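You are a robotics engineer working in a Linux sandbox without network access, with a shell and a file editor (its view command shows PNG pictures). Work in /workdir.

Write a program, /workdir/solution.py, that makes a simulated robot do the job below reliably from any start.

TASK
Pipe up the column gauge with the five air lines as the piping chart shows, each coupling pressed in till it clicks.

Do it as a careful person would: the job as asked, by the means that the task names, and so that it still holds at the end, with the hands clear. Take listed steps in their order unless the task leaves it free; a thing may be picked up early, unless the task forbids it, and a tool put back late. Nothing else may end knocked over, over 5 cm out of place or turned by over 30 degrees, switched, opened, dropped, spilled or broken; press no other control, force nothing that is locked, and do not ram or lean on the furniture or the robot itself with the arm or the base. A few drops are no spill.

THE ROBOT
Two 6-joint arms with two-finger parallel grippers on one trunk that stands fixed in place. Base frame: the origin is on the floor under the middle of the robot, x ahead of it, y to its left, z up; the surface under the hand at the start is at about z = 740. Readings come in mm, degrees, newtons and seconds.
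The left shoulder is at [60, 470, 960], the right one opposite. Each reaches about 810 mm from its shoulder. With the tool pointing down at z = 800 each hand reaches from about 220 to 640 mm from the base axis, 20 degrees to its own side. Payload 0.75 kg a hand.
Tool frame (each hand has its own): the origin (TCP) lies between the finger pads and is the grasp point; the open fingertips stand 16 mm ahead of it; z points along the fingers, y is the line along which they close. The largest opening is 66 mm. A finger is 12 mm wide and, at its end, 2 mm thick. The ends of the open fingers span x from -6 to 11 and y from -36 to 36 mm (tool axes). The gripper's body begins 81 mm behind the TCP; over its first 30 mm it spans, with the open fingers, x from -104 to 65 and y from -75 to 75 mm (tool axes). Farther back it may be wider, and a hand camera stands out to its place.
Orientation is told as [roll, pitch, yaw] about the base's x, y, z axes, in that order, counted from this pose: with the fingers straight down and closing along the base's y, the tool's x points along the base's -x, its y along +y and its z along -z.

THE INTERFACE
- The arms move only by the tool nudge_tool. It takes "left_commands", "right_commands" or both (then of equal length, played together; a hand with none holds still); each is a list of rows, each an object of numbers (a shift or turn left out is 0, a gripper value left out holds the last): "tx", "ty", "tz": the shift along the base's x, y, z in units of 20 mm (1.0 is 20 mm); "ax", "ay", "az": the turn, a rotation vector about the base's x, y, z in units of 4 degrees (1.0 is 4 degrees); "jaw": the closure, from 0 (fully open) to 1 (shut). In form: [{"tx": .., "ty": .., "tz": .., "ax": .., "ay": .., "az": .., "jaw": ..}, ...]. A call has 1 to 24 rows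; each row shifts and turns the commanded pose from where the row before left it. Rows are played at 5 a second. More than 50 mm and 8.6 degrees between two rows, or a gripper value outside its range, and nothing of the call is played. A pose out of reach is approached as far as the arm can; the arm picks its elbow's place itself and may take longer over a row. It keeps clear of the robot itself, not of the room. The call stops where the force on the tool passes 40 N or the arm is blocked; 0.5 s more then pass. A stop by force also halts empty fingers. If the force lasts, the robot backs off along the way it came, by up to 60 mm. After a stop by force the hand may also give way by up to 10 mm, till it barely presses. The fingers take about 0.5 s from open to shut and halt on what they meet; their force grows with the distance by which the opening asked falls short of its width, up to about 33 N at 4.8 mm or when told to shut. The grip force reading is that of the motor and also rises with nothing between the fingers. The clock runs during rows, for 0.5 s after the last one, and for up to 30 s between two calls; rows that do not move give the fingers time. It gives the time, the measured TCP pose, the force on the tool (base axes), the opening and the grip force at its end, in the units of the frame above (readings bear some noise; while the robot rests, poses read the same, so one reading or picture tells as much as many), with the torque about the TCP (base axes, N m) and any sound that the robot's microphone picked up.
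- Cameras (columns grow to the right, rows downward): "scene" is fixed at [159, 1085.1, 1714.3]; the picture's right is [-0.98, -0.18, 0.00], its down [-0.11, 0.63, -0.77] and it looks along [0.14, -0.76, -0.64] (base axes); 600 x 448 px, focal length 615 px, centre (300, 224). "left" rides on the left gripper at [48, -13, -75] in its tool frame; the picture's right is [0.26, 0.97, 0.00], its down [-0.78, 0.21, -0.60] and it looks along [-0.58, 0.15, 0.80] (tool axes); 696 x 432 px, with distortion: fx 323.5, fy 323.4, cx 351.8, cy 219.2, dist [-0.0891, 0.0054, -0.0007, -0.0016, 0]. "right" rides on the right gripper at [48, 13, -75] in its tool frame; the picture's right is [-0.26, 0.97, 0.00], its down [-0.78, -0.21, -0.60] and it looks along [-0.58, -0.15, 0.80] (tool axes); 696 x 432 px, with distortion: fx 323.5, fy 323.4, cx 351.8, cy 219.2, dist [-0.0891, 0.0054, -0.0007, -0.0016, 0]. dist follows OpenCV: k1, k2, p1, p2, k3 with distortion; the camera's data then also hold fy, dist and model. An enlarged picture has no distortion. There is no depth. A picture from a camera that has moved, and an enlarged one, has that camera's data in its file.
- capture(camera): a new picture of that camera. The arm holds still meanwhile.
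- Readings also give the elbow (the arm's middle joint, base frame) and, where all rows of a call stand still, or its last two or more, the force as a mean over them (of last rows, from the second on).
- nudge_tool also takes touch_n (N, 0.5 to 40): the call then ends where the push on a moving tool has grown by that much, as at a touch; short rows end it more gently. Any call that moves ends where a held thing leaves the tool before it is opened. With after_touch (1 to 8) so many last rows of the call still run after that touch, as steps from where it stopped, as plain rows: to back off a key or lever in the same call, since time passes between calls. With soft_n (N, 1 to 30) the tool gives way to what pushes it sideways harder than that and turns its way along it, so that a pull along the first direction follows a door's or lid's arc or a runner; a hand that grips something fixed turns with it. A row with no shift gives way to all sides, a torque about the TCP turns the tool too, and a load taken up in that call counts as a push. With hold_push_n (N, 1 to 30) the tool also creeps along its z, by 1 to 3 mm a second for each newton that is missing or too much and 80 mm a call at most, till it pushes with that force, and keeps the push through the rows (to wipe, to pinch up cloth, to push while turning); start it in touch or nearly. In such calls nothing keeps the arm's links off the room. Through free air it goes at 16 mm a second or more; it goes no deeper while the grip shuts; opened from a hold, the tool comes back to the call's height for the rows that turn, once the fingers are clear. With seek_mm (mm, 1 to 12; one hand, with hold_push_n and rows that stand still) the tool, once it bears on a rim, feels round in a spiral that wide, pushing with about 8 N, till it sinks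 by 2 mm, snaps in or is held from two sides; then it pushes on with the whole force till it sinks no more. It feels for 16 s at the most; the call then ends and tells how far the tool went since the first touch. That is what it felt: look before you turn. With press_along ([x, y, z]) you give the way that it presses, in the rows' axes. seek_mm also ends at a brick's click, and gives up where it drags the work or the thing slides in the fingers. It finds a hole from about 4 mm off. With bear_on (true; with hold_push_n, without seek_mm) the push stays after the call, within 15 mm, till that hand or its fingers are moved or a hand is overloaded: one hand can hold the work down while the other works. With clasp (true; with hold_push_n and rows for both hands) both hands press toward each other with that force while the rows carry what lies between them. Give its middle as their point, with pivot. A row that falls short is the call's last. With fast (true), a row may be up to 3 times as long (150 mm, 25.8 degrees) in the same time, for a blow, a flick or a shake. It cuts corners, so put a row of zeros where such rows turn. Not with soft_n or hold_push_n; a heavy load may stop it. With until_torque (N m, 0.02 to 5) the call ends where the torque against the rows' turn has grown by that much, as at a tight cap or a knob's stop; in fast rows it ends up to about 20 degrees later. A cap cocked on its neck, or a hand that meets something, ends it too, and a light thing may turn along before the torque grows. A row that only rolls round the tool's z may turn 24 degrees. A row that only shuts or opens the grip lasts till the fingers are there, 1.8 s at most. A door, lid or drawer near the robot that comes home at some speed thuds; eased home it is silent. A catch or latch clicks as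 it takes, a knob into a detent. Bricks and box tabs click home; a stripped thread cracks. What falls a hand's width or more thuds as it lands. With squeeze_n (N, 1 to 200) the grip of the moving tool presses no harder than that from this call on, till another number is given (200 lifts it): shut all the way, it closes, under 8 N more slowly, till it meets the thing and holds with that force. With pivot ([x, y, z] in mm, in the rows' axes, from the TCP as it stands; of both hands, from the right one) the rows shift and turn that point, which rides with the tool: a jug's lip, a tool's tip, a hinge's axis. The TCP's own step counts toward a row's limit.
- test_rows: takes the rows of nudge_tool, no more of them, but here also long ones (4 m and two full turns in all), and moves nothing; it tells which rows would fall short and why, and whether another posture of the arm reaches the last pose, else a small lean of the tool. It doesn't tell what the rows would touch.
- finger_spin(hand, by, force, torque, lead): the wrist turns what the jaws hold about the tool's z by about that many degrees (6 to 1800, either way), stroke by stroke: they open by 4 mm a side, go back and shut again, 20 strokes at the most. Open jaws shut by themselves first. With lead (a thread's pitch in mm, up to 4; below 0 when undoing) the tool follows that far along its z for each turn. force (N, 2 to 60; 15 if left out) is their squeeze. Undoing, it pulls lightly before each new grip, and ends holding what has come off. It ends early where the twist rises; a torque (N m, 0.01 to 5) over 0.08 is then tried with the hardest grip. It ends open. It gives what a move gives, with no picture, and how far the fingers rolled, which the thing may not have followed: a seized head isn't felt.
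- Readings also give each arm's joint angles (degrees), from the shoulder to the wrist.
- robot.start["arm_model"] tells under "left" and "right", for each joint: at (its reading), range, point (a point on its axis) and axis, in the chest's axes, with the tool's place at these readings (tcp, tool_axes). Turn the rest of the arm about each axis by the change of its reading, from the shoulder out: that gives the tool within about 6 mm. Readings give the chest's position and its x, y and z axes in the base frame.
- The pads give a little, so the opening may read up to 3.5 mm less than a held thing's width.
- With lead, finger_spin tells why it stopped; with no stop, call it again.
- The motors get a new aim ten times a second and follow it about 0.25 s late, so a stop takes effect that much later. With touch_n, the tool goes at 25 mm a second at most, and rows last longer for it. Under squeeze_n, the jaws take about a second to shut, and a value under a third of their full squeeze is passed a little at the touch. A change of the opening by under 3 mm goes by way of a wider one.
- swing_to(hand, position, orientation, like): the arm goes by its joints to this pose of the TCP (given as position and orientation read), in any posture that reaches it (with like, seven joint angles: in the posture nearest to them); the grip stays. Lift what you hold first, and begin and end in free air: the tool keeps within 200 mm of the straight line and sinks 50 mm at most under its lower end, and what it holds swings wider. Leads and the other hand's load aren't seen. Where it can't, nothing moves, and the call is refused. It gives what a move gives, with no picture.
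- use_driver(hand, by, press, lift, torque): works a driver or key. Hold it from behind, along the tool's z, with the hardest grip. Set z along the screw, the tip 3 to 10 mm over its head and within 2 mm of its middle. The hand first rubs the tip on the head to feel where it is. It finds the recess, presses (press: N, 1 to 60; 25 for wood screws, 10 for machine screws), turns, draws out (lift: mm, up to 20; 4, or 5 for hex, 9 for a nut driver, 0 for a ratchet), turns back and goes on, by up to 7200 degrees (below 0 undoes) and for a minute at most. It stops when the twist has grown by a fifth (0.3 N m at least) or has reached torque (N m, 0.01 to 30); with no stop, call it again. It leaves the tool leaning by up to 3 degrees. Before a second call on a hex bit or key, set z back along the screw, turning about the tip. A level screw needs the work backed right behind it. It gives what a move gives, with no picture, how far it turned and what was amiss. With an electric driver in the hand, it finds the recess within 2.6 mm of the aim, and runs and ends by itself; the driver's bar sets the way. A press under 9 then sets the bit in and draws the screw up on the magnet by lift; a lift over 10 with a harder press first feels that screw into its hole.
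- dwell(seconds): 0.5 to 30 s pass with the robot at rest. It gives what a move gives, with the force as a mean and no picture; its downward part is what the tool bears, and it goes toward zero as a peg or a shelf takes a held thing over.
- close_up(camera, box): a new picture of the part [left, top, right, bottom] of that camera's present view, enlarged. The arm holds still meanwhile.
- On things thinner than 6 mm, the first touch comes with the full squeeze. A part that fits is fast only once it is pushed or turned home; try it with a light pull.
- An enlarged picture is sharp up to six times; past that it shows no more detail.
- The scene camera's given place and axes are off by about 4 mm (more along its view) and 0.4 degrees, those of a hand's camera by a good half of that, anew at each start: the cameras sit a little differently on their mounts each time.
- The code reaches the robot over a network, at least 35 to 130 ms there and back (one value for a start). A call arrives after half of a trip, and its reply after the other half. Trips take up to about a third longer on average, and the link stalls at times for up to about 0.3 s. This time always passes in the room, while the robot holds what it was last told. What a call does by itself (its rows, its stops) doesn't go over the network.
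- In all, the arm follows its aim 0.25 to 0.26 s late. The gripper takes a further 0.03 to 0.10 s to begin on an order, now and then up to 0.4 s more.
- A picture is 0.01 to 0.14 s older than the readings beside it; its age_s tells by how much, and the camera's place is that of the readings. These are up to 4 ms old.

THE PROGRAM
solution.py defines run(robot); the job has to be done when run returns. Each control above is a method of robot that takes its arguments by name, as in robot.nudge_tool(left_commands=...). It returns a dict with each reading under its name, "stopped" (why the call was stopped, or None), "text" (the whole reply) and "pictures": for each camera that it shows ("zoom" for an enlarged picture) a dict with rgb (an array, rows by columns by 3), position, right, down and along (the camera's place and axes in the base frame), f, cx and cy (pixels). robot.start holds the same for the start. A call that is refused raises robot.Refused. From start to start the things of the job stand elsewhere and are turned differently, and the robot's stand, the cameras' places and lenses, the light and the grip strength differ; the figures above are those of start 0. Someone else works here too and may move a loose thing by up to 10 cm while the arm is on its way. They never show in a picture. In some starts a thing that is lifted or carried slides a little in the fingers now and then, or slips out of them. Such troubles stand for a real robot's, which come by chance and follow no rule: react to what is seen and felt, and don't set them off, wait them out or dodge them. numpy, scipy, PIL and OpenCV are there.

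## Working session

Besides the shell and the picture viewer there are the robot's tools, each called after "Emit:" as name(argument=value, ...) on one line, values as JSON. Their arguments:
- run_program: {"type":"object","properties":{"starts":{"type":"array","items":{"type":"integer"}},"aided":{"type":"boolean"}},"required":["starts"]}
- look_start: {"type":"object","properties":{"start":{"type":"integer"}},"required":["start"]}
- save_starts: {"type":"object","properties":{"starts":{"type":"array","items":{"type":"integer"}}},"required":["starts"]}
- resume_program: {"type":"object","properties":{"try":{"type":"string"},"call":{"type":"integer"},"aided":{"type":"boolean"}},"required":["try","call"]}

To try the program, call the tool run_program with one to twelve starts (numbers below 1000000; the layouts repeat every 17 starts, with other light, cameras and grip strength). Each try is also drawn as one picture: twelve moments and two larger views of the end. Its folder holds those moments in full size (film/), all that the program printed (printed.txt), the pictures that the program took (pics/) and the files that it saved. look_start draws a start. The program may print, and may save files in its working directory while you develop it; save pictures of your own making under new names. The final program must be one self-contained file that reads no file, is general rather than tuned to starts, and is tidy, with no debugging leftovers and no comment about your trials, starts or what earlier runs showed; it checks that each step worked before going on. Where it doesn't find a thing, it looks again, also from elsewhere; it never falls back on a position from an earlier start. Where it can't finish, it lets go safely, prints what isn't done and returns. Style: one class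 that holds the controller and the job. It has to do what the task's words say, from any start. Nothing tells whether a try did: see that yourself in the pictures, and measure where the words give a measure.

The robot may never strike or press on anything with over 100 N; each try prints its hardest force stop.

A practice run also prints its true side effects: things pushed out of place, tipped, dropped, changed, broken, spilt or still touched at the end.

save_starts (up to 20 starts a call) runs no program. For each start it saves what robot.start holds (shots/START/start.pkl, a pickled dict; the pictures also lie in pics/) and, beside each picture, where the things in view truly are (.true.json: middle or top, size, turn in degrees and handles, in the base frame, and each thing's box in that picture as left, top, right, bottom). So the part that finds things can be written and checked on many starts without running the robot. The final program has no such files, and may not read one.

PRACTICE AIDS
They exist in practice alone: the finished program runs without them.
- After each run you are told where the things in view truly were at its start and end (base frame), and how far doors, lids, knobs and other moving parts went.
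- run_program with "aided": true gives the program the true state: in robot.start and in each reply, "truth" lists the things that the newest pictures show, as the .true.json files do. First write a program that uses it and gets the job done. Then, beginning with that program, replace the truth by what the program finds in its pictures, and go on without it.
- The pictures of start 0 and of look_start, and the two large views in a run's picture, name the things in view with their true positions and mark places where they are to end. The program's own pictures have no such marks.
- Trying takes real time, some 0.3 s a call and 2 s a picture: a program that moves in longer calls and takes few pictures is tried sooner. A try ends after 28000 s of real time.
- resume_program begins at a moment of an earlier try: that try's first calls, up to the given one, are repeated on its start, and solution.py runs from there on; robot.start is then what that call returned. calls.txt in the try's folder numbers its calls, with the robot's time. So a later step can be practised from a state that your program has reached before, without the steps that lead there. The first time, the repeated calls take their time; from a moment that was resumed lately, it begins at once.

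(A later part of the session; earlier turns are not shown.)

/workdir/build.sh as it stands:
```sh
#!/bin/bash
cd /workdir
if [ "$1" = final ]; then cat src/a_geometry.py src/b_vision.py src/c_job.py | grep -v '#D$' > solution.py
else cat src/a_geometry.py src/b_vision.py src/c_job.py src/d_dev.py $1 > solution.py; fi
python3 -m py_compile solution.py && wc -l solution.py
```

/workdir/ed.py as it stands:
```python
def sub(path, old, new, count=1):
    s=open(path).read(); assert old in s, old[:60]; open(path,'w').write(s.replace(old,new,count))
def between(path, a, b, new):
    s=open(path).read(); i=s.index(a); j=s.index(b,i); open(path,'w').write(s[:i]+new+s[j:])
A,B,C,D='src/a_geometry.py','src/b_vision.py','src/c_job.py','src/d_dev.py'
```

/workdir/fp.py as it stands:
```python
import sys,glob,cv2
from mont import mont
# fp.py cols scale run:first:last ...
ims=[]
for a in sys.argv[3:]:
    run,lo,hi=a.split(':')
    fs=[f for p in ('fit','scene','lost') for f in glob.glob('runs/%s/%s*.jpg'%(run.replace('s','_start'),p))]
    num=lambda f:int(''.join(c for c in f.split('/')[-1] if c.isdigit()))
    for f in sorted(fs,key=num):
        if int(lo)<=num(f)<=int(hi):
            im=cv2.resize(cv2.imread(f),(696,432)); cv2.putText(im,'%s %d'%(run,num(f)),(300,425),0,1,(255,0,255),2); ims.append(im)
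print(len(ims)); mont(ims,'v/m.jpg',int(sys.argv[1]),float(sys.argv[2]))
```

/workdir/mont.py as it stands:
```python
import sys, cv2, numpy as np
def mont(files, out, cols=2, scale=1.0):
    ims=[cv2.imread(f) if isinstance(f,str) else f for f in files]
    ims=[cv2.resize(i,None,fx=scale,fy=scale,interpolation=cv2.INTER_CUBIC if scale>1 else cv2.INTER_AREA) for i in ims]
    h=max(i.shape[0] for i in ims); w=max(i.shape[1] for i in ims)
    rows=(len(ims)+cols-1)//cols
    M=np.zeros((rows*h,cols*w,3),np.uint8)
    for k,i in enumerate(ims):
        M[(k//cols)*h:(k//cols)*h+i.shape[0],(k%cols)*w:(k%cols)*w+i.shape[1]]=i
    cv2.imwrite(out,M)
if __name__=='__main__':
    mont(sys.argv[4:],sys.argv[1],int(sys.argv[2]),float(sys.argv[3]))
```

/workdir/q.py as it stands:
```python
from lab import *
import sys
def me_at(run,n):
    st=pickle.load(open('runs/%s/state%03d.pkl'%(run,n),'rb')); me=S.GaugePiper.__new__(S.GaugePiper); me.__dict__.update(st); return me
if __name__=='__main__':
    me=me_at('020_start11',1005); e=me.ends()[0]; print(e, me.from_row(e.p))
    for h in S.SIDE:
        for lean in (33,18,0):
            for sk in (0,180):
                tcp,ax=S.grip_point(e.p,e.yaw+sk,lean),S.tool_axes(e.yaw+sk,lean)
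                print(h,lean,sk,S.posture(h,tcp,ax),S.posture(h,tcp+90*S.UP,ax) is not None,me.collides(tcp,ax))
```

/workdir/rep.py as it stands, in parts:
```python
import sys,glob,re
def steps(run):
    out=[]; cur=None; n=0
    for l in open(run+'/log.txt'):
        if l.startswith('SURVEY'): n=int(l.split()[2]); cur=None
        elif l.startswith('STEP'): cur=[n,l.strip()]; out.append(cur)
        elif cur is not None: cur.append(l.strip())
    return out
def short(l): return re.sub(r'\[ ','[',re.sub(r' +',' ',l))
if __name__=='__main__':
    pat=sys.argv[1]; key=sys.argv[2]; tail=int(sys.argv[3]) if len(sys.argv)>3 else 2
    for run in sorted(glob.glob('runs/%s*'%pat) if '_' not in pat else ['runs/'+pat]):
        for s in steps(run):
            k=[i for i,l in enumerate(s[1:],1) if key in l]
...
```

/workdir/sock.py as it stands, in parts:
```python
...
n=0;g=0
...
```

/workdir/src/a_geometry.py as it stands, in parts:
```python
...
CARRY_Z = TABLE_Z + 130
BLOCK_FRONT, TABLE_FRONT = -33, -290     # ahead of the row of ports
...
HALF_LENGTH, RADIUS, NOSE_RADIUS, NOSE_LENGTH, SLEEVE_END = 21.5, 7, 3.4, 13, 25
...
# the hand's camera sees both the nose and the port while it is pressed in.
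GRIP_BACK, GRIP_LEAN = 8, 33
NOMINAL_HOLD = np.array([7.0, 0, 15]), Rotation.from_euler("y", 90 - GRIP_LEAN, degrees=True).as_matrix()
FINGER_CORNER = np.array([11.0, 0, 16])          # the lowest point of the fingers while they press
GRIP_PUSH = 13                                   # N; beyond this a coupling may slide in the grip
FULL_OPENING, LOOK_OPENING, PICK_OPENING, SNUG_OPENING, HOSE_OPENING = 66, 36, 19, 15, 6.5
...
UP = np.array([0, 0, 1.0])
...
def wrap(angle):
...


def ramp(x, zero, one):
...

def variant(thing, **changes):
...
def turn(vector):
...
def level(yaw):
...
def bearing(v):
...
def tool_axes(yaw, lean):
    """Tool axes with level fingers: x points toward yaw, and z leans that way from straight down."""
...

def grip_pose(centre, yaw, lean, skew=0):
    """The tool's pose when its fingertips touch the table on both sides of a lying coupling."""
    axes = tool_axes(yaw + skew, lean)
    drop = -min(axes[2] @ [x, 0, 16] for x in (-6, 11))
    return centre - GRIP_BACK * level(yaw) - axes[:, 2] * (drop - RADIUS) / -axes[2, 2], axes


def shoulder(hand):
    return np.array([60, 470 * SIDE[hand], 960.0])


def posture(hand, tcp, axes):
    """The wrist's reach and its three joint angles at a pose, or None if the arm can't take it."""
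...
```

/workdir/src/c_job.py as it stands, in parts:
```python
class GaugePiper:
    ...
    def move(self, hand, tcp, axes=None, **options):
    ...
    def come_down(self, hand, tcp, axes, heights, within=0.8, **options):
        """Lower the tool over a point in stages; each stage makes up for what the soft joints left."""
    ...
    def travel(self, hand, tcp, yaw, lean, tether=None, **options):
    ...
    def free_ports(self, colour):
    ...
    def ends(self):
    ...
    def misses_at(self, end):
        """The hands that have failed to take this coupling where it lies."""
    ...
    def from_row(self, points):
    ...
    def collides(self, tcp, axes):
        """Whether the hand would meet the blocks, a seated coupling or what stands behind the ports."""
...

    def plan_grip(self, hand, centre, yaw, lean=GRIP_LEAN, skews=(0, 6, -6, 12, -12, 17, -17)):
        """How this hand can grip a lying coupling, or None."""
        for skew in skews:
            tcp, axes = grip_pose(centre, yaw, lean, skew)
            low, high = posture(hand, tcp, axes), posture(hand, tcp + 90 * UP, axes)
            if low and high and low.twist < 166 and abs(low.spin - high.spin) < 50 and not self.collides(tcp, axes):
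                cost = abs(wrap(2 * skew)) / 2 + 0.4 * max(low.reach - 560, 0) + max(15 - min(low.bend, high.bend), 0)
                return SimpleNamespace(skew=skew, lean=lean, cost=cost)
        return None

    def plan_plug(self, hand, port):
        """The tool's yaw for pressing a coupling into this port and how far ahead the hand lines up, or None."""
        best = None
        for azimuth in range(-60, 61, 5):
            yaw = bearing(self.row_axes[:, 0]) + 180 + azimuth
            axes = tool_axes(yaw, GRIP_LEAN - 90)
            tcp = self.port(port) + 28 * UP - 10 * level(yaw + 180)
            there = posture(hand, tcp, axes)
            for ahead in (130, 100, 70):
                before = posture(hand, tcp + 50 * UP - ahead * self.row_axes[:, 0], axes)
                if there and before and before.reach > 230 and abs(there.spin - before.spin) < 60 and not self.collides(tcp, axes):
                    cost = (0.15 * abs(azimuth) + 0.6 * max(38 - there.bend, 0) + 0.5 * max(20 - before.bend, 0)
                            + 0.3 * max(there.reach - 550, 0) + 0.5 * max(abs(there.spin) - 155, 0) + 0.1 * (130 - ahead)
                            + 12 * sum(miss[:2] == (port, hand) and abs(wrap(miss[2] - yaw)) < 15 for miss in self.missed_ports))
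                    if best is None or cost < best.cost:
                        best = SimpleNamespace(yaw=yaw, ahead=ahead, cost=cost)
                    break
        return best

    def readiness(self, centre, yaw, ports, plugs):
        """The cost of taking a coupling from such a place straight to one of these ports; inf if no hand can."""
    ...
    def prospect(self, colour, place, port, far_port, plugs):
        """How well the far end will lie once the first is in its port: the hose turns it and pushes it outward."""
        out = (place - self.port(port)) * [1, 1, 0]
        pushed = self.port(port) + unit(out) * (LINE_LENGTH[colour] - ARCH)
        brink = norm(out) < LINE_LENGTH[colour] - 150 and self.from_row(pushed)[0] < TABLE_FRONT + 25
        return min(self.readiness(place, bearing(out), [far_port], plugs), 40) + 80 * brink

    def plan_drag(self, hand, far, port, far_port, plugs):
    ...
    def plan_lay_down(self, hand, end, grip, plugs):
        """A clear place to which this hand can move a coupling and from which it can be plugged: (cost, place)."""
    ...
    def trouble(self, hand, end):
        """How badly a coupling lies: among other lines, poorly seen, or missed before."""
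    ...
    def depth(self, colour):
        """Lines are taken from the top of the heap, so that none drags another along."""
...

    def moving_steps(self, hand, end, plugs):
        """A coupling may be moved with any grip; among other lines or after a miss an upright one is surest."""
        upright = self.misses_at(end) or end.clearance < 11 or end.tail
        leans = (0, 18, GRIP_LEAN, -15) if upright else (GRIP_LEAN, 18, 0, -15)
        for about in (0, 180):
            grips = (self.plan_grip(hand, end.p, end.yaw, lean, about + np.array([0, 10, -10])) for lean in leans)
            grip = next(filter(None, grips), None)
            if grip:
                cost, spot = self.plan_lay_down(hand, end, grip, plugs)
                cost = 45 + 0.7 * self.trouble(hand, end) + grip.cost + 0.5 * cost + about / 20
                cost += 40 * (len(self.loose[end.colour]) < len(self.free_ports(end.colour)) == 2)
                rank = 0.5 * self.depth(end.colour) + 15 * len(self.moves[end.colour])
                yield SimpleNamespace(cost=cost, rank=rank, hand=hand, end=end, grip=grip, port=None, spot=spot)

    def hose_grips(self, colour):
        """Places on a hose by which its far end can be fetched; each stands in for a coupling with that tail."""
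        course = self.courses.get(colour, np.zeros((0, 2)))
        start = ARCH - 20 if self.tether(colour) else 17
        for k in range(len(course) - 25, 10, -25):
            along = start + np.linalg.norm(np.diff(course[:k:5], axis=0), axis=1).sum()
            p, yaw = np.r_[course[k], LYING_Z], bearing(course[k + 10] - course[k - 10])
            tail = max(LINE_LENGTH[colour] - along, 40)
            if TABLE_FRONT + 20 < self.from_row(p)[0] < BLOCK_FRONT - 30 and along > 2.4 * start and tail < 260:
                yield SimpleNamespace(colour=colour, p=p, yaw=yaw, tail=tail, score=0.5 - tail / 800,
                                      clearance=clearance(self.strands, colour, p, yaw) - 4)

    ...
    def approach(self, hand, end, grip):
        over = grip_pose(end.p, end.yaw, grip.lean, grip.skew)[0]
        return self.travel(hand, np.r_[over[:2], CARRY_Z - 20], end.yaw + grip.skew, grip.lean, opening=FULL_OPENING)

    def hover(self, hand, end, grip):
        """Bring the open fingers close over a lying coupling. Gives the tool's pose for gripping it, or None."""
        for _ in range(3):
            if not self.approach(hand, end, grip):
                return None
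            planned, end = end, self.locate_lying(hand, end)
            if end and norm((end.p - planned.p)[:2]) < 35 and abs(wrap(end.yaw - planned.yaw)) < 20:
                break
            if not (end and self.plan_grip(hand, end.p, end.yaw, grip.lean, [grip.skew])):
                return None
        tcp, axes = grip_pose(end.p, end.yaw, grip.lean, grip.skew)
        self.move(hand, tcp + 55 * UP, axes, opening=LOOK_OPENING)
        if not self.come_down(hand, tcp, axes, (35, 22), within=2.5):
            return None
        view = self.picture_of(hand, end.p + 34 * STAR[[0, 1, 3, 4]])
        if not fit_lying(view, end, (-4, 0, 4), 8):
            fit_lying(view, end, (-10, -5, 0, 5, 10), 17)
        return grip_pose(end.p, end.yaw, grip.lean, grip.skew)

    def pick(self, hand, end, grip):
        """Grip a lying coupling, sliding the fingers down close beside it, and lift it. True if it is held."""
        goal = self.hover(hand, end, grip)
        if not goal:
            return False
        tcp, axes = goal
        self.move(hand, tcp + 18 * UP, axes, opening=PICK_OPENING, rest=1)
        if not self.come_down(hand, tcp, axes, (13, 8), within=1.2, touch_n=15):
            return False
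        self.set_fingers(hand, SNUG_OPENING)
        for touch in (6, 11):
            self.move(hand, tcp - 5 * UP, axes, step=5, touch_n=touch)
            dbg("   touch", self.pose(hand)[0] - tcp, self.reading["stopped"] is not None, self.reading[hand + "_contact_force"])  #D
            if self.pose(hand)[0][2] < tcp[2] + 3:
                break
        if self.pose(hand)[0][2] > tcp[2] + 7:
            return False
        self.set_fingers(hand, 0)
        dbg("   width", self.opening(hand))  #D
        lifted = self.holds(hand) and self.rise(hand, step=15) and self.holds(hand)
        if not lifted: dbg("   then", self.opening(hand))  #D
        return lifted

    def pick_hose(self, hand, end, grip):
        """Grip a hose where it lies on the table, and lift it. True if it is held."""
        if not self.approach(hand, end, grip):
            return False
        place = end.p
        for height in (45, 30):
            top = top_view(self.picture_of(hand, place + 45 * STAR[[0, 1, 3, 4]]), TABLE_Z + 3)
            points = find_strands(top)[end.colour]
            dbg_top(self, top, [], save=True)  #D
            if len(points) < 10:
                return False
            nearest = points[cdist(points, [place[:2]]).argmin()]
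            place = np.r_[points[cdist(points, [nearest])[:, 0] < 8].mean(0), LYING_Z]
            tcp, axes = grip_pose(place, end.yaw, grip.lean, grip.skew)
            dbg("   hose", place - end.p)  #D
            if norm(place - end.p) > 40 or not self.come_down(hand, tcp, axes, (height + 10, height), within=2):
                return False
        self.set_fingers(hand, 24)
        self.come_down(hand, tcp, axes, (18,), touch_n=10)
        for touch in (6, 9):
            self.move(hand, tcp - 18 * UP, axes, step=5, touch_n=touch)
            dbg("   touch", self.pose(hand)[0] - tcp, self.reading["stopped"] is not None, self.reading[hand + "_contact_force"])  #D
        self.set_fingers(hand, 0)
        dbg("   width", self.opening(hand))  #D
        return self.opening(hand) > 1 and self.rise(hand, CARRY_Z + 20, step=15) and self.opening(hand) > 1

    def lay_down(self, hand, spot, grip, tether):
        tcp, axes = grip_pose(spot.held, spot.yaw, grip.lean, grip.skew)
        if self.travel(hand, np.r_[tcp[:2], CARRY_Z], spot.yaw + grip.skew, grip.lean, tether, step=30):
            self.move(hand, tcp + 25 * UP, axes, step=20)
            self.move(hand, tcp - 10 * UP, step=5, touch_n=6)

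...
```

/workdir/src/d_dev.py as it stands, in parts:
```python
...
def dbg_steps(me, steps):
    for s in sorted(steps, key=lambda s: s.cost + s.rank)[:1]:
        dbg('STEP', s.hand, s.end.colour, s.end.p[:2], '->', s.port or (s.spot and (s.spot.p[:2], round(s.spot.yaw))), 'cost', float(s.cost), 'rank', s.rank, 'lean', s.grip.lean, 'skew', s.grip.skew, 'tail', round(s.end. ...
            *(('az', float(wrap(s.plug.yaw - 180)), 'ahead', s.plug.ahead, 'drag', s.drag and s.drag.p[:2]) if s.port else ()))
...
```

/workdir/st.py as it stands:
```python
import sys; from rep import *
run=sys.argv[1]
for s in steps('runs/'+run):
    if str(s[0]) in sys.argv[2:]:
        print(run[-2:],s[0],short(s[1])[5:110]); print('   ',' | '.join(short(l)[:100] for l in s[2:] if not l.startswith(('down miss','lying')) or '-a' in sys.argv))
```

```bash
cd /workdir; for s in 46 22 14 10 16; do echo "== $s"; grep -E "STEP|FAILED|STOP|REACH|travel|route|hose|HEARD|again|swept|covered|pulled" runs/023_start$s/log.txt | cut -c1-120 | sed 's/ lean.*//; s/array//; s/  */ /g' ; done; grep -c covered runs/023*/log.txt | tr '\n' ' '
```

```text
== 46
STEP left black [290.6 69.9] -> A cost 14.3 rank 10.0
STEP left black [312.8 295.2] -> BLOW cost 1.9 rank 0
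STEP left yellow [474.7 258.4] -> 1 cost 4.4 rank 30.4
STEP right yellow [ 438.1 -287.5] -> RING cost 0.7 rank 54
STEP right blue [ 387.5 -367.1] -> (([296.1, 126.5]), 109) cost 68.8 rank 0.0
STEP left blue [301.8 129.1] -> B cost 10.6 rank 10.0
STEP left red [365.1 323.5] -> 2 cost 25.7 rank 56.3
STEP right green [ 354.8 -246.8] -> WIDTH cost 19.0 rank 20.6
STEP right green [382.2 -37.7] -> 3 cost 0.0 rank 18
STEP right red [ 463.9 -107.6] -> (([ 330.2, -193.6]), -141) cost 47.7 rank 0.0
STEP right red [ 332.7 -197.3] -> BORE cost 0.4 rank 0
 covered 0.86
 PLUG FAILED 12.8
STEP right red [ 357.4 -244.1] -> (([ 295.1, -233.5]), -140) cost 48.5 rank 15.0
STEP right red [ 328. -208.9] -> BORE cost 16.5 rank 0
 covered 0.81
 covered 0.85
 swept -1
== 22
STEP left black [329.8 129.8] -> A cost 3.0 rank 10.0
STEP left yellow [474.5 259.7] -> 1 cost 4.5 rank 27.4
STEP right yellow [ 444.5 -290.7] -> RING cost 0.8 rank 54
 pulled [0.1 0.7 7.6] [2.4, 1.5, -3.8]
 PLUG FAILED 12.6
STEP right red [ 384. -247.5] -> BORE cost 0.4 rank 60.2
STEP right yellow [ 369.6 -340.2] -> RING cost 16.9 rank 36
STEP left blue [333.8 5.4] -> (([334.1, 133.3]), 86) cost 47.1 rank 0.0
STEP left blue [335. 141.4] -> B cost 19.9 rank 10.0
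STEP left blue [360.6 165. ] -> AIR cost 12.0 rank 0
STEP left black [368.1 449.6] -> (([332.9, 413.3]), 149) cost 47.8 rank 0.0
STEP left black [337.6 416.1] -> BLOW cost 1.9 rank 0
STEP left green [448.5 298.5] -> 3 cost 34.6 rank 73.6
 covered 0.85
 swept 1
 covered 0.70
 REACH call 604 left hand out of reach, approached as far as the arm can: row 1 (row 1: joint 2 at its end (1 is at th
 REACH call 606 left hand out of reach, approached as far as the arm can: row 1 (row 1: joint 2 at its end (1 is at th
 REACH call 608 left hand out of reach, approached as far as the arm can: row 1 (row 1: joint 2 at its end (1 is at th
 swept -1
 REACH call 624 left hand out of reach, approached as far as the arm can: row 2 (row 2: joint 2 at its end (1 is at th
 PLUG FAILED 12.7
STEP right green [ 473.8 -185.7] -> (([ 440.6, -226.3]), -86) cost 55.1 rank 22.5
STEP right green [ 451.9 -207.8] -> (([ 405.8, -266.4]), -91) cost 45.9 rank 37.5
STEP right green [ 405. -262.1] -> WIDTH cost 15.2 rank 65.7
 covered 0.53
STEP right green [ 410.5 -109.4] -> (([369.8, -26.5]), 117) cost 46.2 rank 40.0
STEP right red [ 342.2 -239.2] -> (([334.8, -26.7]), 142) cost 48.3 rank 40.0
STEP right red [353.9 -31. ] -> 2 cost 0.0 rank 98
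STEP left green [381.9 -45.1] -> 3 cost 31.6 rank 0
 covered 0.93
 covered 0.99
 swept 1
== 14
STEP left black [412.2 39.5] -> A cost 3.1 rank 10.0
STEP left black [318.8 354.5] -> BLOW cost 2.2 rank 0
STEP right yellow [ 443.9 -305.3] -> RING cost 19.4 rank 17.9
STEP left red [319.1 259.3] -> 2 cost 8.7 rank 31.0
STEP right red [ 361.6 -141.9] -> BORE cost 11.5 rank 18
 pulled [-6.5 -7.6 -2.7] [-0.3, -0.4, -3.8]
 PLUG FAILED 12.8
STEP right red [ 311.3 -151. ] -> BORE cost 16.1 rank 18
STEP right yellow [379.6 -26. ] -> 1 cost 18.8 rank 18
STEP right green [ 386.6 -344.4] -> WIDTH cost 17.1 rank 20.6
STEP right green [364. -90.5] -> 3 cost 0.0 rank 0
STEP right blue [273.7 -97.8] -> (([315.4, 127.1]), 91) cost 48.2 rank 0.0
STEP right blue [ 301.9 -235. ] -> AIR cost 12.6 rank 10.4
STEP left blue [289.6 77.4] -> B cost 0.3 rank 0
== 10
STEP left black [325.2 38. ] -> A cost 12.0 rank 10.0
STEP right yellow [ 442.5 -383.2] -> RING cost 18.8 rank 17.9
STEP left black [317.8 275.2] -> BLOW cost 0.6 rank 0
STEP right red [ 331.1 -148.1] -> BORE cost 21.9 rank 15.2
STEP right red [ 331.4 -153.5] -> 2 cost 0.0 rank 18
STEP right yellow [431.8 -31.9] -> 1 cost 0.0 rank 18
STEP right green [ 314.3 -287.8] -> WIDTH cost 22.5 rank 20.6
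STEP right green [472.9 -82.5] -> 3 cost 12.4 rank 0
STEP right blue [ 374.1 -424. ] -> AIR cost 24.4 rank 10.0
 covered 0.51
STEP left blue [295.2 20.5] -> B cost 0.1 rank 0
 PICK FAILED
STEP left blue [299.7 20.3] -> B cost 35.5 rank 0
== 16
STEP right yellow [ 440.7 -325.4] -> RING cost 19.8 rank 17.9
STEP right blue [ 301.2 -465.3] -> AIR cost 28.6 rank 10.0
STEP left black [458.5 297.8] -> A cost 43.6 rank 10.0
STEP left black [427.9 121.5] -> (([335. , 320.1]), 157) cost 49.1 rank 0.0
STEP left black [367. 306.7] -> BLOW cost 13.0 rank 0
STEP right blue [ 344.8 -107.4] -> (([332.8, 120.1]), 221) cost 63.8 rank 0.0
STEP left blue [335.2 119.2] -> B cost 7.7 rank 0
STEP right green [ 343.8 -286.7] -> WIDTH cost 21.8 rank 20.6
 covered 0.46
STEP right green [409. -66.9] -> 3 cost 34.6 rank 18
STEP right yellow [422.1 -38.9] -> 1 cost 0.4 rank 36
 PICK FAILED
STEP right red [ 418. -163.8] -> BORE cost 44.2 rank 15.2
STEP right red [360.3 -82.6] -> 2 cost 0.0 rank 0
STEP right yellow [423.7 -38.7] -> 1 cost 35.4 rank 0
runs/023_start10/log.txt:1 runs/023_start13/log.txt:1 runs/023_start14/log.txt:0 runs/023_start15/log.txt:1 runs/023_start16/log.txt:1 runs/023_start22/log.txt:5 runs/023_start26/log.txt:0 runs/023_start35/log.txt:0 runs/023_start36/log.txt:0 runs/023_start37/log.txt:2 runs/023_start45/log.txt:0 runs/023_start46/log.txt:3 
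```

```bash
cd /workdir && grep SURVEY runs/023_start46/log.txt | cut -c1-150 | sed 's/real [0-9]*//' | tail -18; cd runs/023_start46; python3 ../../mont.py ../../v/m.jpg 2 0.75 $(ls map*.jpg | sed -n '5,14p')
```

```text
SURVEY call 381 t=464  blu(470,-49,-112 s0.95 c30 e5) red(365,323,102 s1.00 c30 e8) red(454,-88,-72 s1.00 c13 e5) gre(432,286,89 s0.98 c30 e8
SURVEY call 439 t=533  blu(485,-64,-100 s0.48 c6 e7) red(465,-108,-101 s1.00 c30 e5) gre(433,287,90 s0.95 c30 e7) gre(355,-247,-99 s0.90 c30 
SURVEY call 519 t=630  blu(484,-63,-102 s0.50 c5 e7) red(464,-107,-102 s1.00 c30 e4) gre(382,-38,103 s1.00 c30 e3)
SURVEY call 576 t=695  blu(483,-64,-100 s0.43 c4 e7) red(464,-108,-101 s1.00 c30 e5)
SURVEY call 611 t=735  blu(483,-57,-102 s0.70 c2 e2) red(333,-197,-140 s1.00 c30 e9)
SURVEY call 657 t=788  blu(481,-64,-99 s0.96 c30 e7) red(357,-244,-164 s1.00 c30 e7)
SURVEY call 691 t=823  blu(484,-59,-100 s0.94 c15 e4) red(328,-209,-175 s1.00 c30 e3)
SURVEY call 780 t=927  blu(483,-61,-99 s0.96 c30 e5)
SURVEY call 790 t=933  blu(482,-63,-99 s1.00 c30 e6)
SURVEY call 800 t=938  blu(481,-64,-99 s0.96 c30 e7)
SURVEY call 810 t=945  blu(485,-58,-99 s0.92 c30 e4)
SURVEY call 820 t=950  blu(485,-58,-100 s0.89 c30 e4)
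SURVEY call 830 t=956  blu(482,-62,-100 s0.95 c30 e5)
SURVEY call 840 t=962  blu(482,-62,-99 s1.00 c30 e5)
SURVEY call 850 t=967  blu(481,-63,-100 s0.95 c30 e6)
SURVEY call 860 t=973  blu(485,-58,-99 s0.90 c30 e4)
SURVEY call 870 t=978  blu(485,-59,-100 s0.91 c30 e5)
SURVEY call 882 t=988  blu(483,-61,-100 s0.95 c30 e4)
```

View /workdir/v/m.jpg

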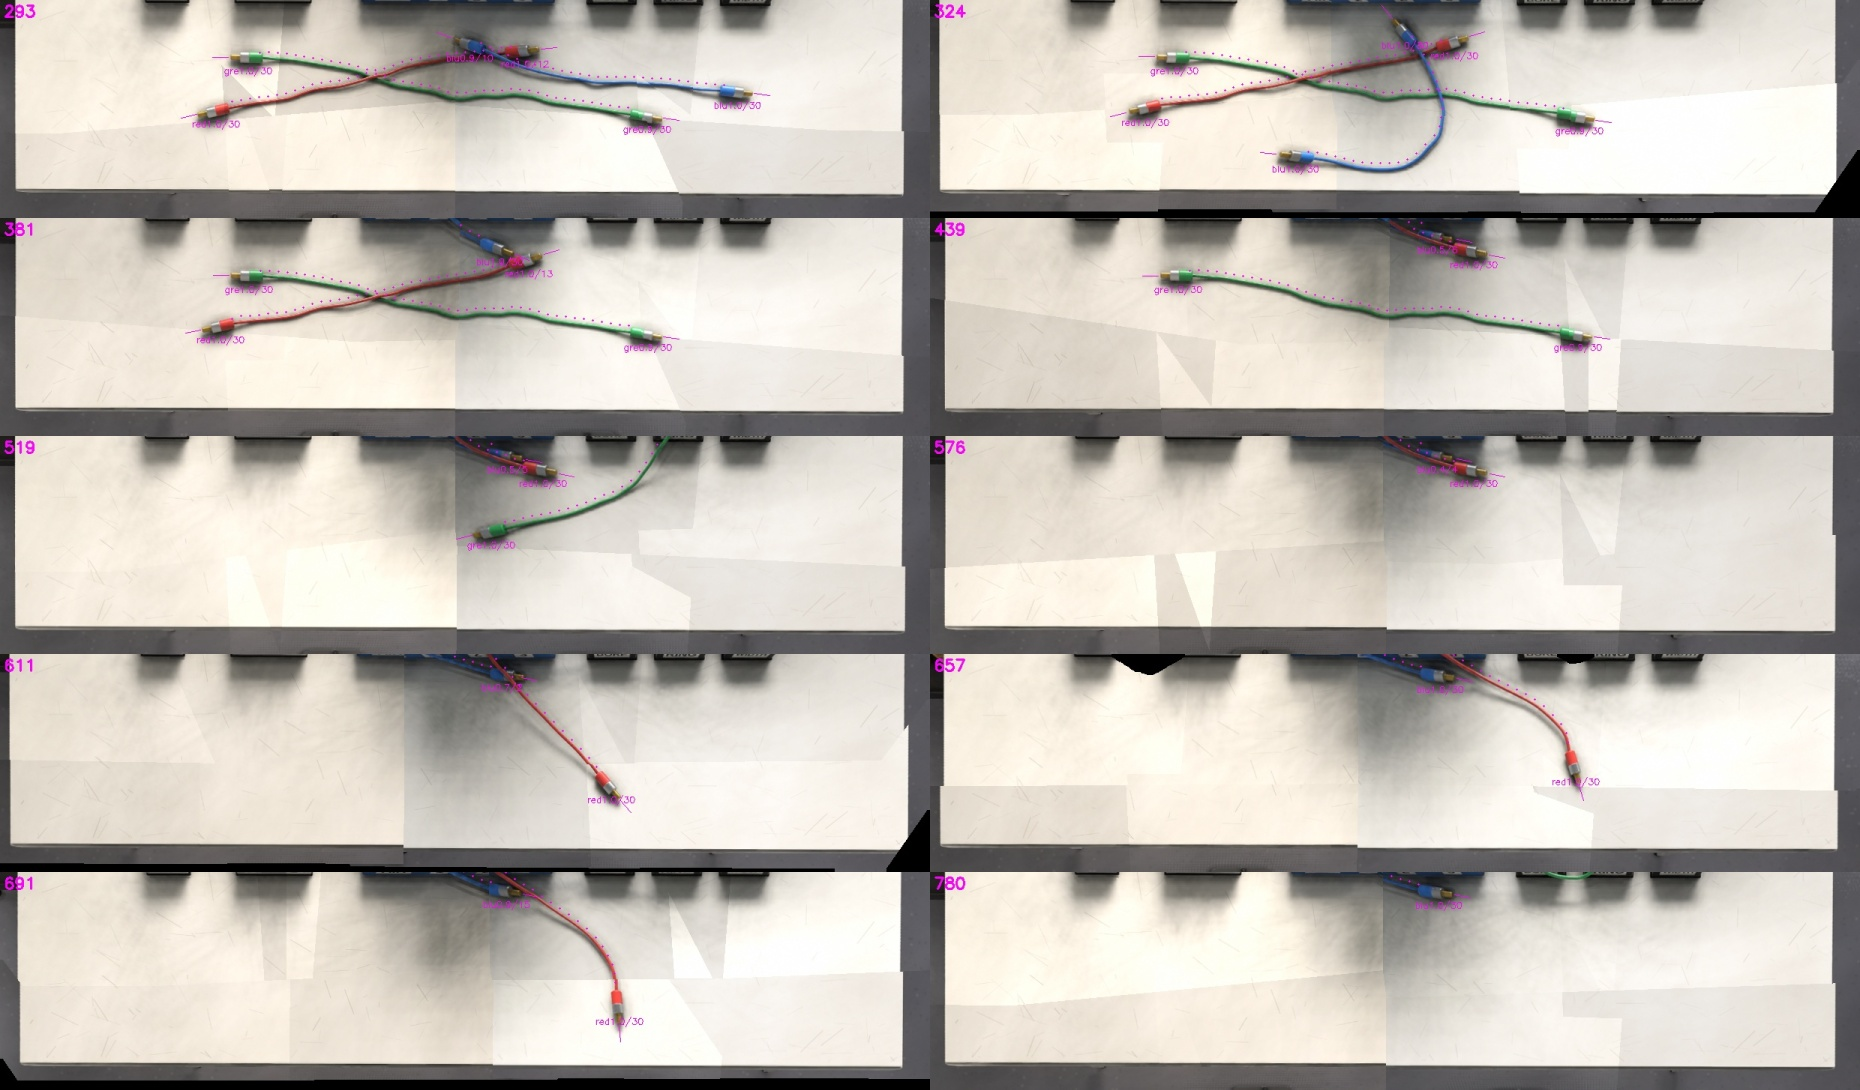

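```bash
cd /workdir && cat > q2.py <<'E'
from q import *
me=me_at('023_start46',800); e=me.ends()[0]; print(e, me.from_row(e.p))
plugs = {(hand, port): me.plan_plug(hand, port) for hand in S.SIDE for port in S.PORTS}
for h in S.SIDE:
    for lean in (33,18,0,-15):
        for sk in (0,180):
            tcp,ax=S.grip_pose(e.p,e.yaw,lean,sk); g=me.plan_grip(h,e.p,e.yaw,lean,sk+np.array([0,10,-10]))
            P=S.posture(h,tcp,ax)
            print(h,lean,sk,P and round(P.reach),S.posture(h,tcp+90*S.UP,ax) is not None,me.collides(tcp,ax),g and g.skew, g and me.plan_lay_down(h,e,g,plugs))
E
python3 q2.py
```

```text
namespace(colour='blue', p=array([480.8, -63.9, 747. ]), yaw=np.float64(-99.27910447761184), score=np.float64(0.9569438666213299), tail=0, clearance=np.float64(30.0)) [-59.7 -39.9 -35. ]
left 33 0 None False True None None
left 33 180 None False True None None
left 18 0 None False True None None
left 18 180 None False True None None
left 0 0 None False True None None
left 0 180 None False True None None
left -15 0 None False True None None
left -15 180 None False True None None
right 33 0 None False True None None
right 33 180 504 True True None None
right 18 0 None False True None None
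right 18 180 540 True True None None
right 0 0 None False True None None
right 0 180 None False True None None
right -15 0 548 True True None None
right -15 180 None False True None None
```

```bash
cd /workdir && python3 - <<'E'
from ed import *
between(A,'def grip_pose(centre, yaw, lean, skew=0):','def shoulder(hand):','''def grip_pose(centre, yaw, grip):
    """The tool's pose when its fingertips touch the table beside a lying coupling; a tilt is away from the blocks."""
    axes, along = tool_axes(yaw + grip.skew, grip.lean), level(yaw)
    drop = -min(axes[2] @ [x, 0, 16] for x in (-6, 11))
    offset = -GRIP_BACK * along - axes[:, 2] * (drop - RADIUS) / -axes[2, 2]
    tilt = -grip.tilt * along[1]
    return centre + turn(tilt * along) @ offset + 0.14 * abs(tilt) * UP, turn(tilt * along) @ axes


''')
between(C,'    def plan_grip(','    def plan_plug(','''    def plan_grip(self, hand, centre, yaw, lean=GRIP_LEAN, skews=(0, 6, -6, 12, -12, 17, -17), tilt=0):
        """How this hand can grip a lying coupling, or None."""
        for skew in skews:
            grip = SimpleNamespace(skew=skew, lean=lean, tilt=tilt)
            tcp, axes = grip_pose(centre, yaw, grip)
            low, high = posture(hand, tcp, axes), posture(hand, tcp + 90 * UP, axes)
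            if (low and high and low.twist < 166 and abs(low.spin - high.spin) < 50
                    and not self.collides(tcp - 0.4 * tilt * self.row_axes[:, 0], axes)):
                grip.cost = abs(wrap(2 * skew)) / 2 + tilt + 0.4 * max(low.reach - 560, 0) + max(15 - min(low.bend, high.bend), 0)
                return grip
        return None

''')
between(C,'    def moving_steps(','    def hose_grips(','''    def moving_steps(self, hand, end, plugs):
        """A coupling may be moved with any grip; among other lines or after a miss an upright one is surest."""
        upright = self.misses_at(end) or end.clearance < 11 or end.tail
        leans = (0, 18, GRIP_LEAN, -15) if upright else (GRIP_LEAN, 18, 0, -15)
        lone = len(self.loose[end.colour]) < len(self.free_ports(end.colour)) == 2
        for about in (0, 180):
            for tilt, lean in product((0, GRIP_TILT), leans):
                grip = self.plan_grip(hand, end.p, end.yaw, lean, about + np.array([0, 10, -10]), tilt)
                cost, spot = self.plan_lay_down(hand, end, grip, plugs) if grip else (np.inf, None)
                if spot:
                    cost = 45 + 0.7 * self.trouble(hand, end) + grip.cost + 0.5 * cost + about / 20 + 40 * lone
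                    rank = 0.5 * self.depth(end.colour) + 15 * len(self.moves[end.colour])
                    yield SimpleNamespace(cost=cost, rank=rank, hand=hand, end=end, grip=grip, port=None, spot=spot)
                    break

''')
sub(A,'GRIP_BACK, GRIP_LEAN = 8, 33\n','GRIP_BACK, GRIP_LEAN = 8, 33\nGRIP_TILT = 20                                   # sideways, for a coupling that lies close along a block\n')
sub(C,'''        over = grip_pose(end.p, end.yaw, grip.lean, grip.skew)[0]
        return self.travel(hand, np.r_[over[:2], CARRY_Z - 20], end.yaw + grip.skew, grip.lean, opening=FULL_OPENING)
''','''        tcp, axes = grip_pose(end.p, end.yaw, grip)
        over = np.r_[tcp[:2] - 1.8 * grip.tilt * self.row_axes[:2, 0], CARRY_Z - 20]
        if grip.tilt:
            return self.travel(hand, over - [60, 0, 0], end.yaw + grip.skew, grip.lean, opening=FULL_OPENING) and self.move(hand, over, axes, rest=1)
        return self.travel(hand, over, end.yaw + grip.skew, grip.lean, opening=FULL_OPENING)
''')
sub(C,'self.plan_grip(hand, end.p, end.yaw, grip.lean, [grip.skew])):','self.plan_grip(hand, end.p, end.yaw, grip.lean, [grip.skew], grip.tilt)):')
sub(C,'''        tcp, axes = grip_pose(end.p, end.yaw, grip.lean, grip.skew)
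        self.move(hand, tcp + 55 * UP, axes, opening=LOOK_OPENING)
        if not self.come_down(hand, tcp, axes, (35, 22), within=2.5):
''','''        tcp, axes = grip_pose(end.p, end.yaw, grip)
        self.move(hand, tcp + 55 * UP, axes, opening=LOOK_OPENING)
        if not self.come_down(hand, tcp, axes, (42, 32) if grip.tilt else (35, 22), within=2.5):
''')
sub(C,'''        return grip_pose(end.p, end.yaw, grip.lean, grip.skew)
''','''        return grip_pose(end.p, end.yaw, grip)
''')
sub(C,'''        self.move(hand, tcp + 18 * UP, axes, opening=PICK_OPENING, rest=1)
''','''        self.move(hand, tcp + (30 if grip.tilt else 18) * UP, axes, opening=PICK_OPENING, rest=1)
''')
sub(C,'grip_pose(place, end.yaw, grip.lean, grip.skew)','grip_pose(place, end.yaw, grip)')
sub(C,'grip_pose(spot.held, spot.yaw, grip.lean, grip.skew)','grip_pose(spot.held, spot.yaw, variant(grip, tilt=0))')
sub(C,'''        return min(self.readiness(place, bearing(out), [far_port], plugs), 40) + 80 * brink
''','''        cramped = ramp(self.from_row(place)[0], BLOCK_FRONT - 60, BLOCK_FRONT - 30)
        return min(self.readiness(place, bearing(out), [far_port], plugs), 40) + 80 * brink + 40 * cramped
''')
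sub(D,"'skew', s.grip.skew,","'skew', s.grip.skew, 'tilt', s.grip.tilt,")
E
grep -n "grip_pose" src/*.py | cut -c1-140; ./build.sh; python3 k.py 023s46:293:324:381:439:800 020s11:1005
```

```text
src/a_geometry.py:104:def grip_pose(centre, yaw, grip):
src/c_job.py:302:            tcp, axes = grip_pose(centre, yaw, grip)
src/c_job.py:510:        tcp, axes = grip_pose(end.p, end.yaw, grip)
src/c_job.py:526:        tcp, axes = grip_pose(end.p, end.yaw, grip)
src/c_job.py:533:        return grip_pose(end.p, end.yaw, grip)
src/c_job.py:571:            tcp, axes = grip_pose(place, end.yaw, grip)
src/c_job.py:585:        tcp, axes = grip_pose(spot.held, spot.yaw, variant(grip, tilt=0))
1560 solution.py
46 293 STEP right blue [ 387.5 -367.1] -> (array([296.1, 126.5]), 109) cost 69 rank 0 lean 33 skew 0 tilt 0 tail 0 1.5 1.0 ['blu>red', 'red>gre'] [30, 10, 12, 30, 30, 30]
46 324 STEP left blue [301.8 129.1] -> B cost 23 rank 10 lean 33 skew 0 tilt 0 tail 0 az 5 ahead 130 drag [296.6 326.5] 1.5 0.2 ['blu>red', 'blu>gre', 'red>gre'] [30, 30, 30, 30, 30, 30]
46 381 STEP right green [ 355.  -246.3] -> WIDTH cost 19 rank 66 lean 33 skew 0 tilt 0 tail 0 az -20 ahead 130 drag [ 294.4 -473.5] 1.2 0.2 ['red>gre'] [30, 30, 13, 30, 30]
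46 439 STEP right green [ 354.8 -246.8] -> WIDTH cost 19 rank 21 lean 33 skew 0 tilt 0 tail 0 az -20 ahead 130 drag [ 329.4 -473.6] 1.0 0.2 [] [6, 30, 30, 30]
46 800 STEP left blue [480.8 -63.9] -> (array([331. ,  86.4]), -147) cost 68 rank 0 lean 33 skew 0 tilt 20 tail 0 0.3 0.2 [] [30]
11 1005 STEP right blue [449.  -32.1] -> (array([325.3,  36.9]), -146) cost 47 rank 0 lean -15 skew 0 tilt 0 tail 0 0.4 0.3 [] [30]
```

```bash
cd /workdir && show(){ python3 st.py $1 $2 | cut -c1-110 | grep -v "down miss"; }; show 023_start46 611; show 023_start14 $(python3 rep.py 023_start14 "PLUG FAILED" 0 | cut -d' ' -f2);  python3 rep.py 023 "FAILED" 3
```

```text
46 611 right red [332.7 -197.3] -> BORE cost 0.4 rank 0 lean 33 skew 0 tail 0 az -5.2 ahead 130 drag None
    fit 0.85 [0.5 0.6 2.8] 1.4 | fit 0.85 [0.6 -0.9 0.5] -0.3 | touch [-0.2 -1.8 -2.3] True [-0.6, -1.4, 1.3] 
14 333 right red [361.6 -141.9] -> BORE cost 11.5 rank 18 lean 33 skew 0 tail 0 az 0.4 ahead 130 drag None
    fit 0.97 [0.3 -0.4 4. ] 1.1 | fit 0.98 [7.4 -4.1 -2.3] -0.6 | touch [0.3 -1.6 -2. ] False [-2.5, -4.3, 2.7
10 685 l blu B | down miss [0.4 -0.5 -2.6] 2 | touch [1.2 -1.8 9.6] True [1.1, -0.6, 1.5] | touch [1.3 -1.8 9.2] True [1.3, -0.2, 2.4] | PICK FAILED
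14 333 r red BORE | socket [-18.6 -5.5 -6.6] | pulled [-6.5 -7.6 -2.7] [-0.3, -0.4, -3.8] | held 0.78 [8. 1.3 10. ] [-0.2 87. 0.2] | PLUG FAILED 12.8
16 550 r yel 1 | touch [-0.1 0.7 1.8] True [0.1, -0.3, -1.1] | width 0.1 | then 0.1 | PICK FAILED
22 155 r yel RING | socket [-9.2 4. 0.2] | pulled [0.1 0.7 7.6] [2.4, 1.5, -3.8] | held 0.80 [8.7 3.1 12.2] [0.2 78.9 -0.1] | PLUG FAILED 12.6
22 556 l gre 3 | nut 0.16 [3.4 -22.7 -23.1] [-0.2 -0.4 7.6] | REACH call 624 left hand out of reach, approached as far as the arm ca | nut 0.11 [-9.5 -2. -0.3] [0.8 -1.2 -2.1] | PLUG FAILED 12.7
46 611 r red BORE | nut 0.52 [-4.6 1. 1.1] [3.1 -1.6 -3.2] | nut 0.44 [-8.7 2.5 -0. ] [2.1 0.9 -3.8] | nut 0.32 [15.6 -2.1 -11.4] [0.7 2.7 -3.6] | PLUG FAILED 12.8
```

```bash
cd /workdir && cat > ss.py <<'E'
import sys
from rep import steps,short
for a in sys.argv[1:]:
    run,n=a.split(':')
    for s in steps('runs/'+run.replace('s','_start')):
        if s[0]==int(n): print(a,short(s[1])[:100]); print('   '+' | '.join(short(l)[:80] for l in s[2:]))
E
python3 ss.py 023s14:333 023s22:155 023s16:550 023s10:685 023s46:611 023s22:556; python3 sock.py 023 | awk '{print $NF}' | sort | uniq -c; cat runs/023*/log.txt | grep -c "   seek"; cat runs/023*/log.txt | grep -c "   press"
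```

```text
023s14:333 STEP right red [361.6 -141.9] -> BORE cost 11.5 rank 18 lean 33 skew 0 tail 0 az 0.4 ahead 130 drag 
   lying 1.00 [-5. 5.9 0. ] | fit 0.97 [0.3 -0.4 4. ] 1.1 | down miss [-1.9 -0.6 -0.9] 1 | fit 0.98 [7.4 -4.1 -2.3] -0.6 | down miss [-0.4 0.7 -0.1] 0 | touch [0.3 -1.6 -2. ] False [-2.5, -4.3, 2.7] | width 12.7 | held 0.68 [8.6 1.1 13.9] [0.6 56.2 -0.3] | nut 0.79 [1.3 -2.3 3.2] [-1.6 1.1 -4.5] | port off [17.1 -24.8 -3. ] [-0.2 1.3 4.5] | down miss [-0.3 -1.1 1.2] 0 | drift 0.57 [0.1 0.1 -0.3] [-0.4 0.3 -0. ] | nut 0.72 [-1. 0.1 -1. ] [-0.7 -3.4 -2.6] | down miss [0.3 -0.1 -2.6] 0 | in [-1.1 -0.2 3.1] [-1. -0.7 0. ] | in [-1.3 -0.1 0.9] [-0.8 -0.8 0.3] | in [-1.3 -0.1 -0.1] [-3.3 -2.3 3.2] | in [-0.8 -0.2 -0.1] [-1.8 -1. 6.5] | in [-0.8 -0.2 -0.3] [-0.6 -0.3 10. ] | seek False [-4.7 -5.3 -10.6] [0.1 0.3 0.8] | pr [-0.1 0. -0.1] [1.9 1.2 2.2] | pr [-0.1 0. -0.1] [0.8 0.6 5. ] | pr [-0.3 -0.2 -0.3] [0.4 0.2 10.2] | pr [0. -0.1 -0.4] [1.9 1.3 12.7] | pr [0.1 -0.4 -0.6] [2.9 1.4 15.4] | press False 5 [0.1 -0.4 -0.6] [2.9 1.4 15.4] | held 0.75 [7.8 1.3 10.2] [-0.1 86.6 0.1] | socket [-18.6 -5.5 -6.6] | pulled [-6.5 -7.6 -2.7] [-0.3, -0.4, -3.8] | held 0.78 [8. 1.3 10. ] [-0.2 87. 0.2] | PLUG FAILED 12.8
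023s22:155 STEP right yellow [444.5 -290.7] -> RING cost 0.8 rank 54 lean 33 skew 0 tail 0 az -9.8 ahead 130 dr
   lying 0.89 [-5.7 -6.3 0. ] | fit 0.95 [1.2 -0.7 4.8] 0.7 | down miss [2.2 0.8 1.5] 0 | fit 0.95 [-0.4 3.2 -1. ] 0.1 | down miss [0.6 -0.9 0. ] 0 | touch [0.1 1.8 -2.5] False [-0.3, -1.2, 4.4] | width 12.7 | held 0.75 [9.4 2.9 15.6] [0.4 60.4 -0.2] | nut 0.59 [3.9 1.9 -0.5] [-2. 1.2 3.8] | port off [1.4 5.8 0. ] [5.3 -0.3 1. ] | down miss [-0.1 0.6 -0.4] 0 | drift 0.80 [0.1 0. -0.1] [-0.1 0.3 0. ] | nut 0.60 [2.9 -2.6 -2.6] [-2.3 -0.2 3.2] | down miss [-0.6 -0.3 -1.4] 3 | in [0.4 0.8 4. ] [0.4 0.1 0.2] | in [0.7 1.3 3.2] [0.3 0.1 1.4] | in [0.6 1.3 3.2] [0.6 0.3 2.7] | in [0.3 1.2 3.1] [0.1 0.1 6.4] | in [0.3 1.2 3. ] [0.2 0.6 6. ] | in [0.3 1.1 2.9] [0.4 0.1 10.7] | seek False [-0.3 2.1 -3.1] [0.6 0.1 0.6] | press False 0 [0. 0. 0.] [0.6 0.1 0.6] | held 0.77 [8.6 3. 12.4] [0.8 79.8 -0.6] | socket [-9.2 4. 0.2] | pulled [0.1 0.7 7.6] [2.4, 1.5, -3.8] | held 0.80 [8.7 3.1 12.2] [0.2 78.9 -0.1] | PLUG FAILED 12.6
023s16:550 STEP right yellow [422.1 -38.9] -> 1 cost 0.4 rank 36 lean 33 skew 0 tail 0 az 4.4 ahead 130 drag No
   lying 1.00 [-7.6 5.5 0. ] | fit 1.00 [0.6 0.2 0.9] 1.7 | down miss [0.7 -1.3 -0.8] 1 | fit 0.97 [-1.5 3.1 1.2] 0.5 | down miss [0.7 -0.1 -0.4] 0 | touch [-0.1 0.7 1.8] True [0.1, -0.3, -1.1] | width 0.1 | then 0.1 | PICK FAILED
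023s10:685 STEP left blue [295.2 20.5] -> B cost 0.1 rank 0 lean 33 skew 0 tail 0 az 0.2 ahead 130 drag None
   lying 1.00 [5.5 -9.3 0. ] | fit 0.89 [1.2 0.5 4.9] 0.6 | down miss [-1.5 -0.5 1.4] 0 | fit 0.96 [1.9 5.2 0.8] 0.0 | down miss [0.4 -0.5 -2.6] 2 | touch [1.2 -1.8 9.6] True [1.1, -0.6, 1.5] | touch [1.3 -1.8 9.2] True [1.3, -0.2, 2.4] | PICK FAILED
023s46:611 STEP right red [332.7 -197.3] -> BORE cost 0.4 rank 0 lean 33 skew 0 tail 0 az -5.2 ahead 130 drag N
   lying 1.00 [-2.3 11.4 0. ] | fit 0.85 [0.5 0.6 2.8] 1.4 | down miss [1.9 -1.2 1.7] 0 | fit 0.85 [0.6 -0.9 0.5] -0.3 | down miss [-0.3 -0. 1.1] 0 | touch [-0.2 -1.8 -2.3] True [-0.6, -1.4, 1.3] | width 12.8 | held 0.78 [5.9 1.9 13.5] [-0.3 57.9 0.2] | nut 0.60 [-5.3 1.2 1.4] [1.5 1.8 -3.4] | covered 0.86 | port off [5.9 -2.5 -1.3] [-5.4 2.5 2. ] | down miss [-0.8 -0.2 -0.1] 0 | drift 0.74 [0.1 0. -0.3] [-0.1 -0.1 0. ] | nut 0.46 [-1.5 0.6 -1.6] [0.8 -3.6 -2.2] | nut 0.52 [-4.6 1. 1.1] [3.1 -1.6 -3.2] | nut 0.44 [-8.7 2.5 -0. ] [2.1 0.9 -3.8] | nut 0.32 [15.6 -2.1 -11.4] [0.7 2.7 -3.6] | PLUG FAILED 12.8
023s22:556 STEP left green [448.5 298.5] -> 3 cost 34.6 rank 73.6 lean 33 skew 0 tail 0 az -34.8 ahead 130 drag
   lying 0.89 [7.5 -0.8 0. ] | fit 0.93 [-1.4 -1.5 8.8] -2.6 | down miss [1.4 -1.1 2.8] 0 | fit 0.93 [-1.5 -5.5 -1.2] -0.1 | down miss [0.4 -0.2 0.7] 0 | touch [-0. -0.7 -4.5] False [-2.2, 2.6, 0.9] | width 12.6 | held 0.71 [9.7 2.7 11.6] [-0.3 60.5 0.2] | nut 0.78 [1. 2.6 -5.1] [3.4 -5.7 -4.9] | port off [-15.5 -17. -3.6] [-1.4 3.9 -8.1] | down miss [0.8 -1.4 2.6] 1 | drift 0.71 [0.2 -0. -0.4] [-0.1 -0.1 0. ] | nut 0.83 [-1.1 0.4 3. ] [3.6 -4.9 -2.5] | covered 0.85 | down miss [0.9 0.4 -3.6] 3 | down miss [-0.5 0.3 -2.8] 2 | swept 1 | down miss [-1.5 0.4 -7.4] 3 | drift 0.80 [-0.3 0.1 0.6] [0.4 0.5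 -0. ] | nut 0.72 [2.1 1.7 -0.1] [3.1 -2.4 -7.1] | covered 0.70 | REACH call 604 left hand out of reach, approached as far as the arm can: row 1 ( | REACH call 606 left hand out of reach, approached as far as the arm can: row 1 ( | REACH call 608 left hand out of reach, approached as far as the arm can: row 1 ( | down miss [1.1 -3.4 -4.3] 3 | down miss [-1. -0.1 -1.4] 0 | swept -1 | down miss [0.2 -0.9 -0.6] 0 | drift 0.29 [0. -0. -0.2] [0.9 0. 0. ] | held 0.70 [8. 2.6 13. ] [-0.4 35.6 0.1] | nut 0.17 [3.8 -12.9 -16.6] [1.5 6.5 1. ] | nut 0.16 [3.4 -22.7 -23.1] [-0.2 -0.4 7.6] | REACH call 624 left hand out of reach, approached as far as the arm can: row 2 ( | nut 0.11 [-9.5 -2. -0.3] [0.8 -1.2 -2.1] | PLUG FAILED 12.7
      2 ->
      1 53
      2 FT
     63 T
37
187
```

```bash
cd /workdir && python3 fp.py 6 0.45 023s14:345:375 023s22:168:196 023s16:551:560 023s10:686:695 023s46:625:640 023s22:572:630
```

```text
30
```

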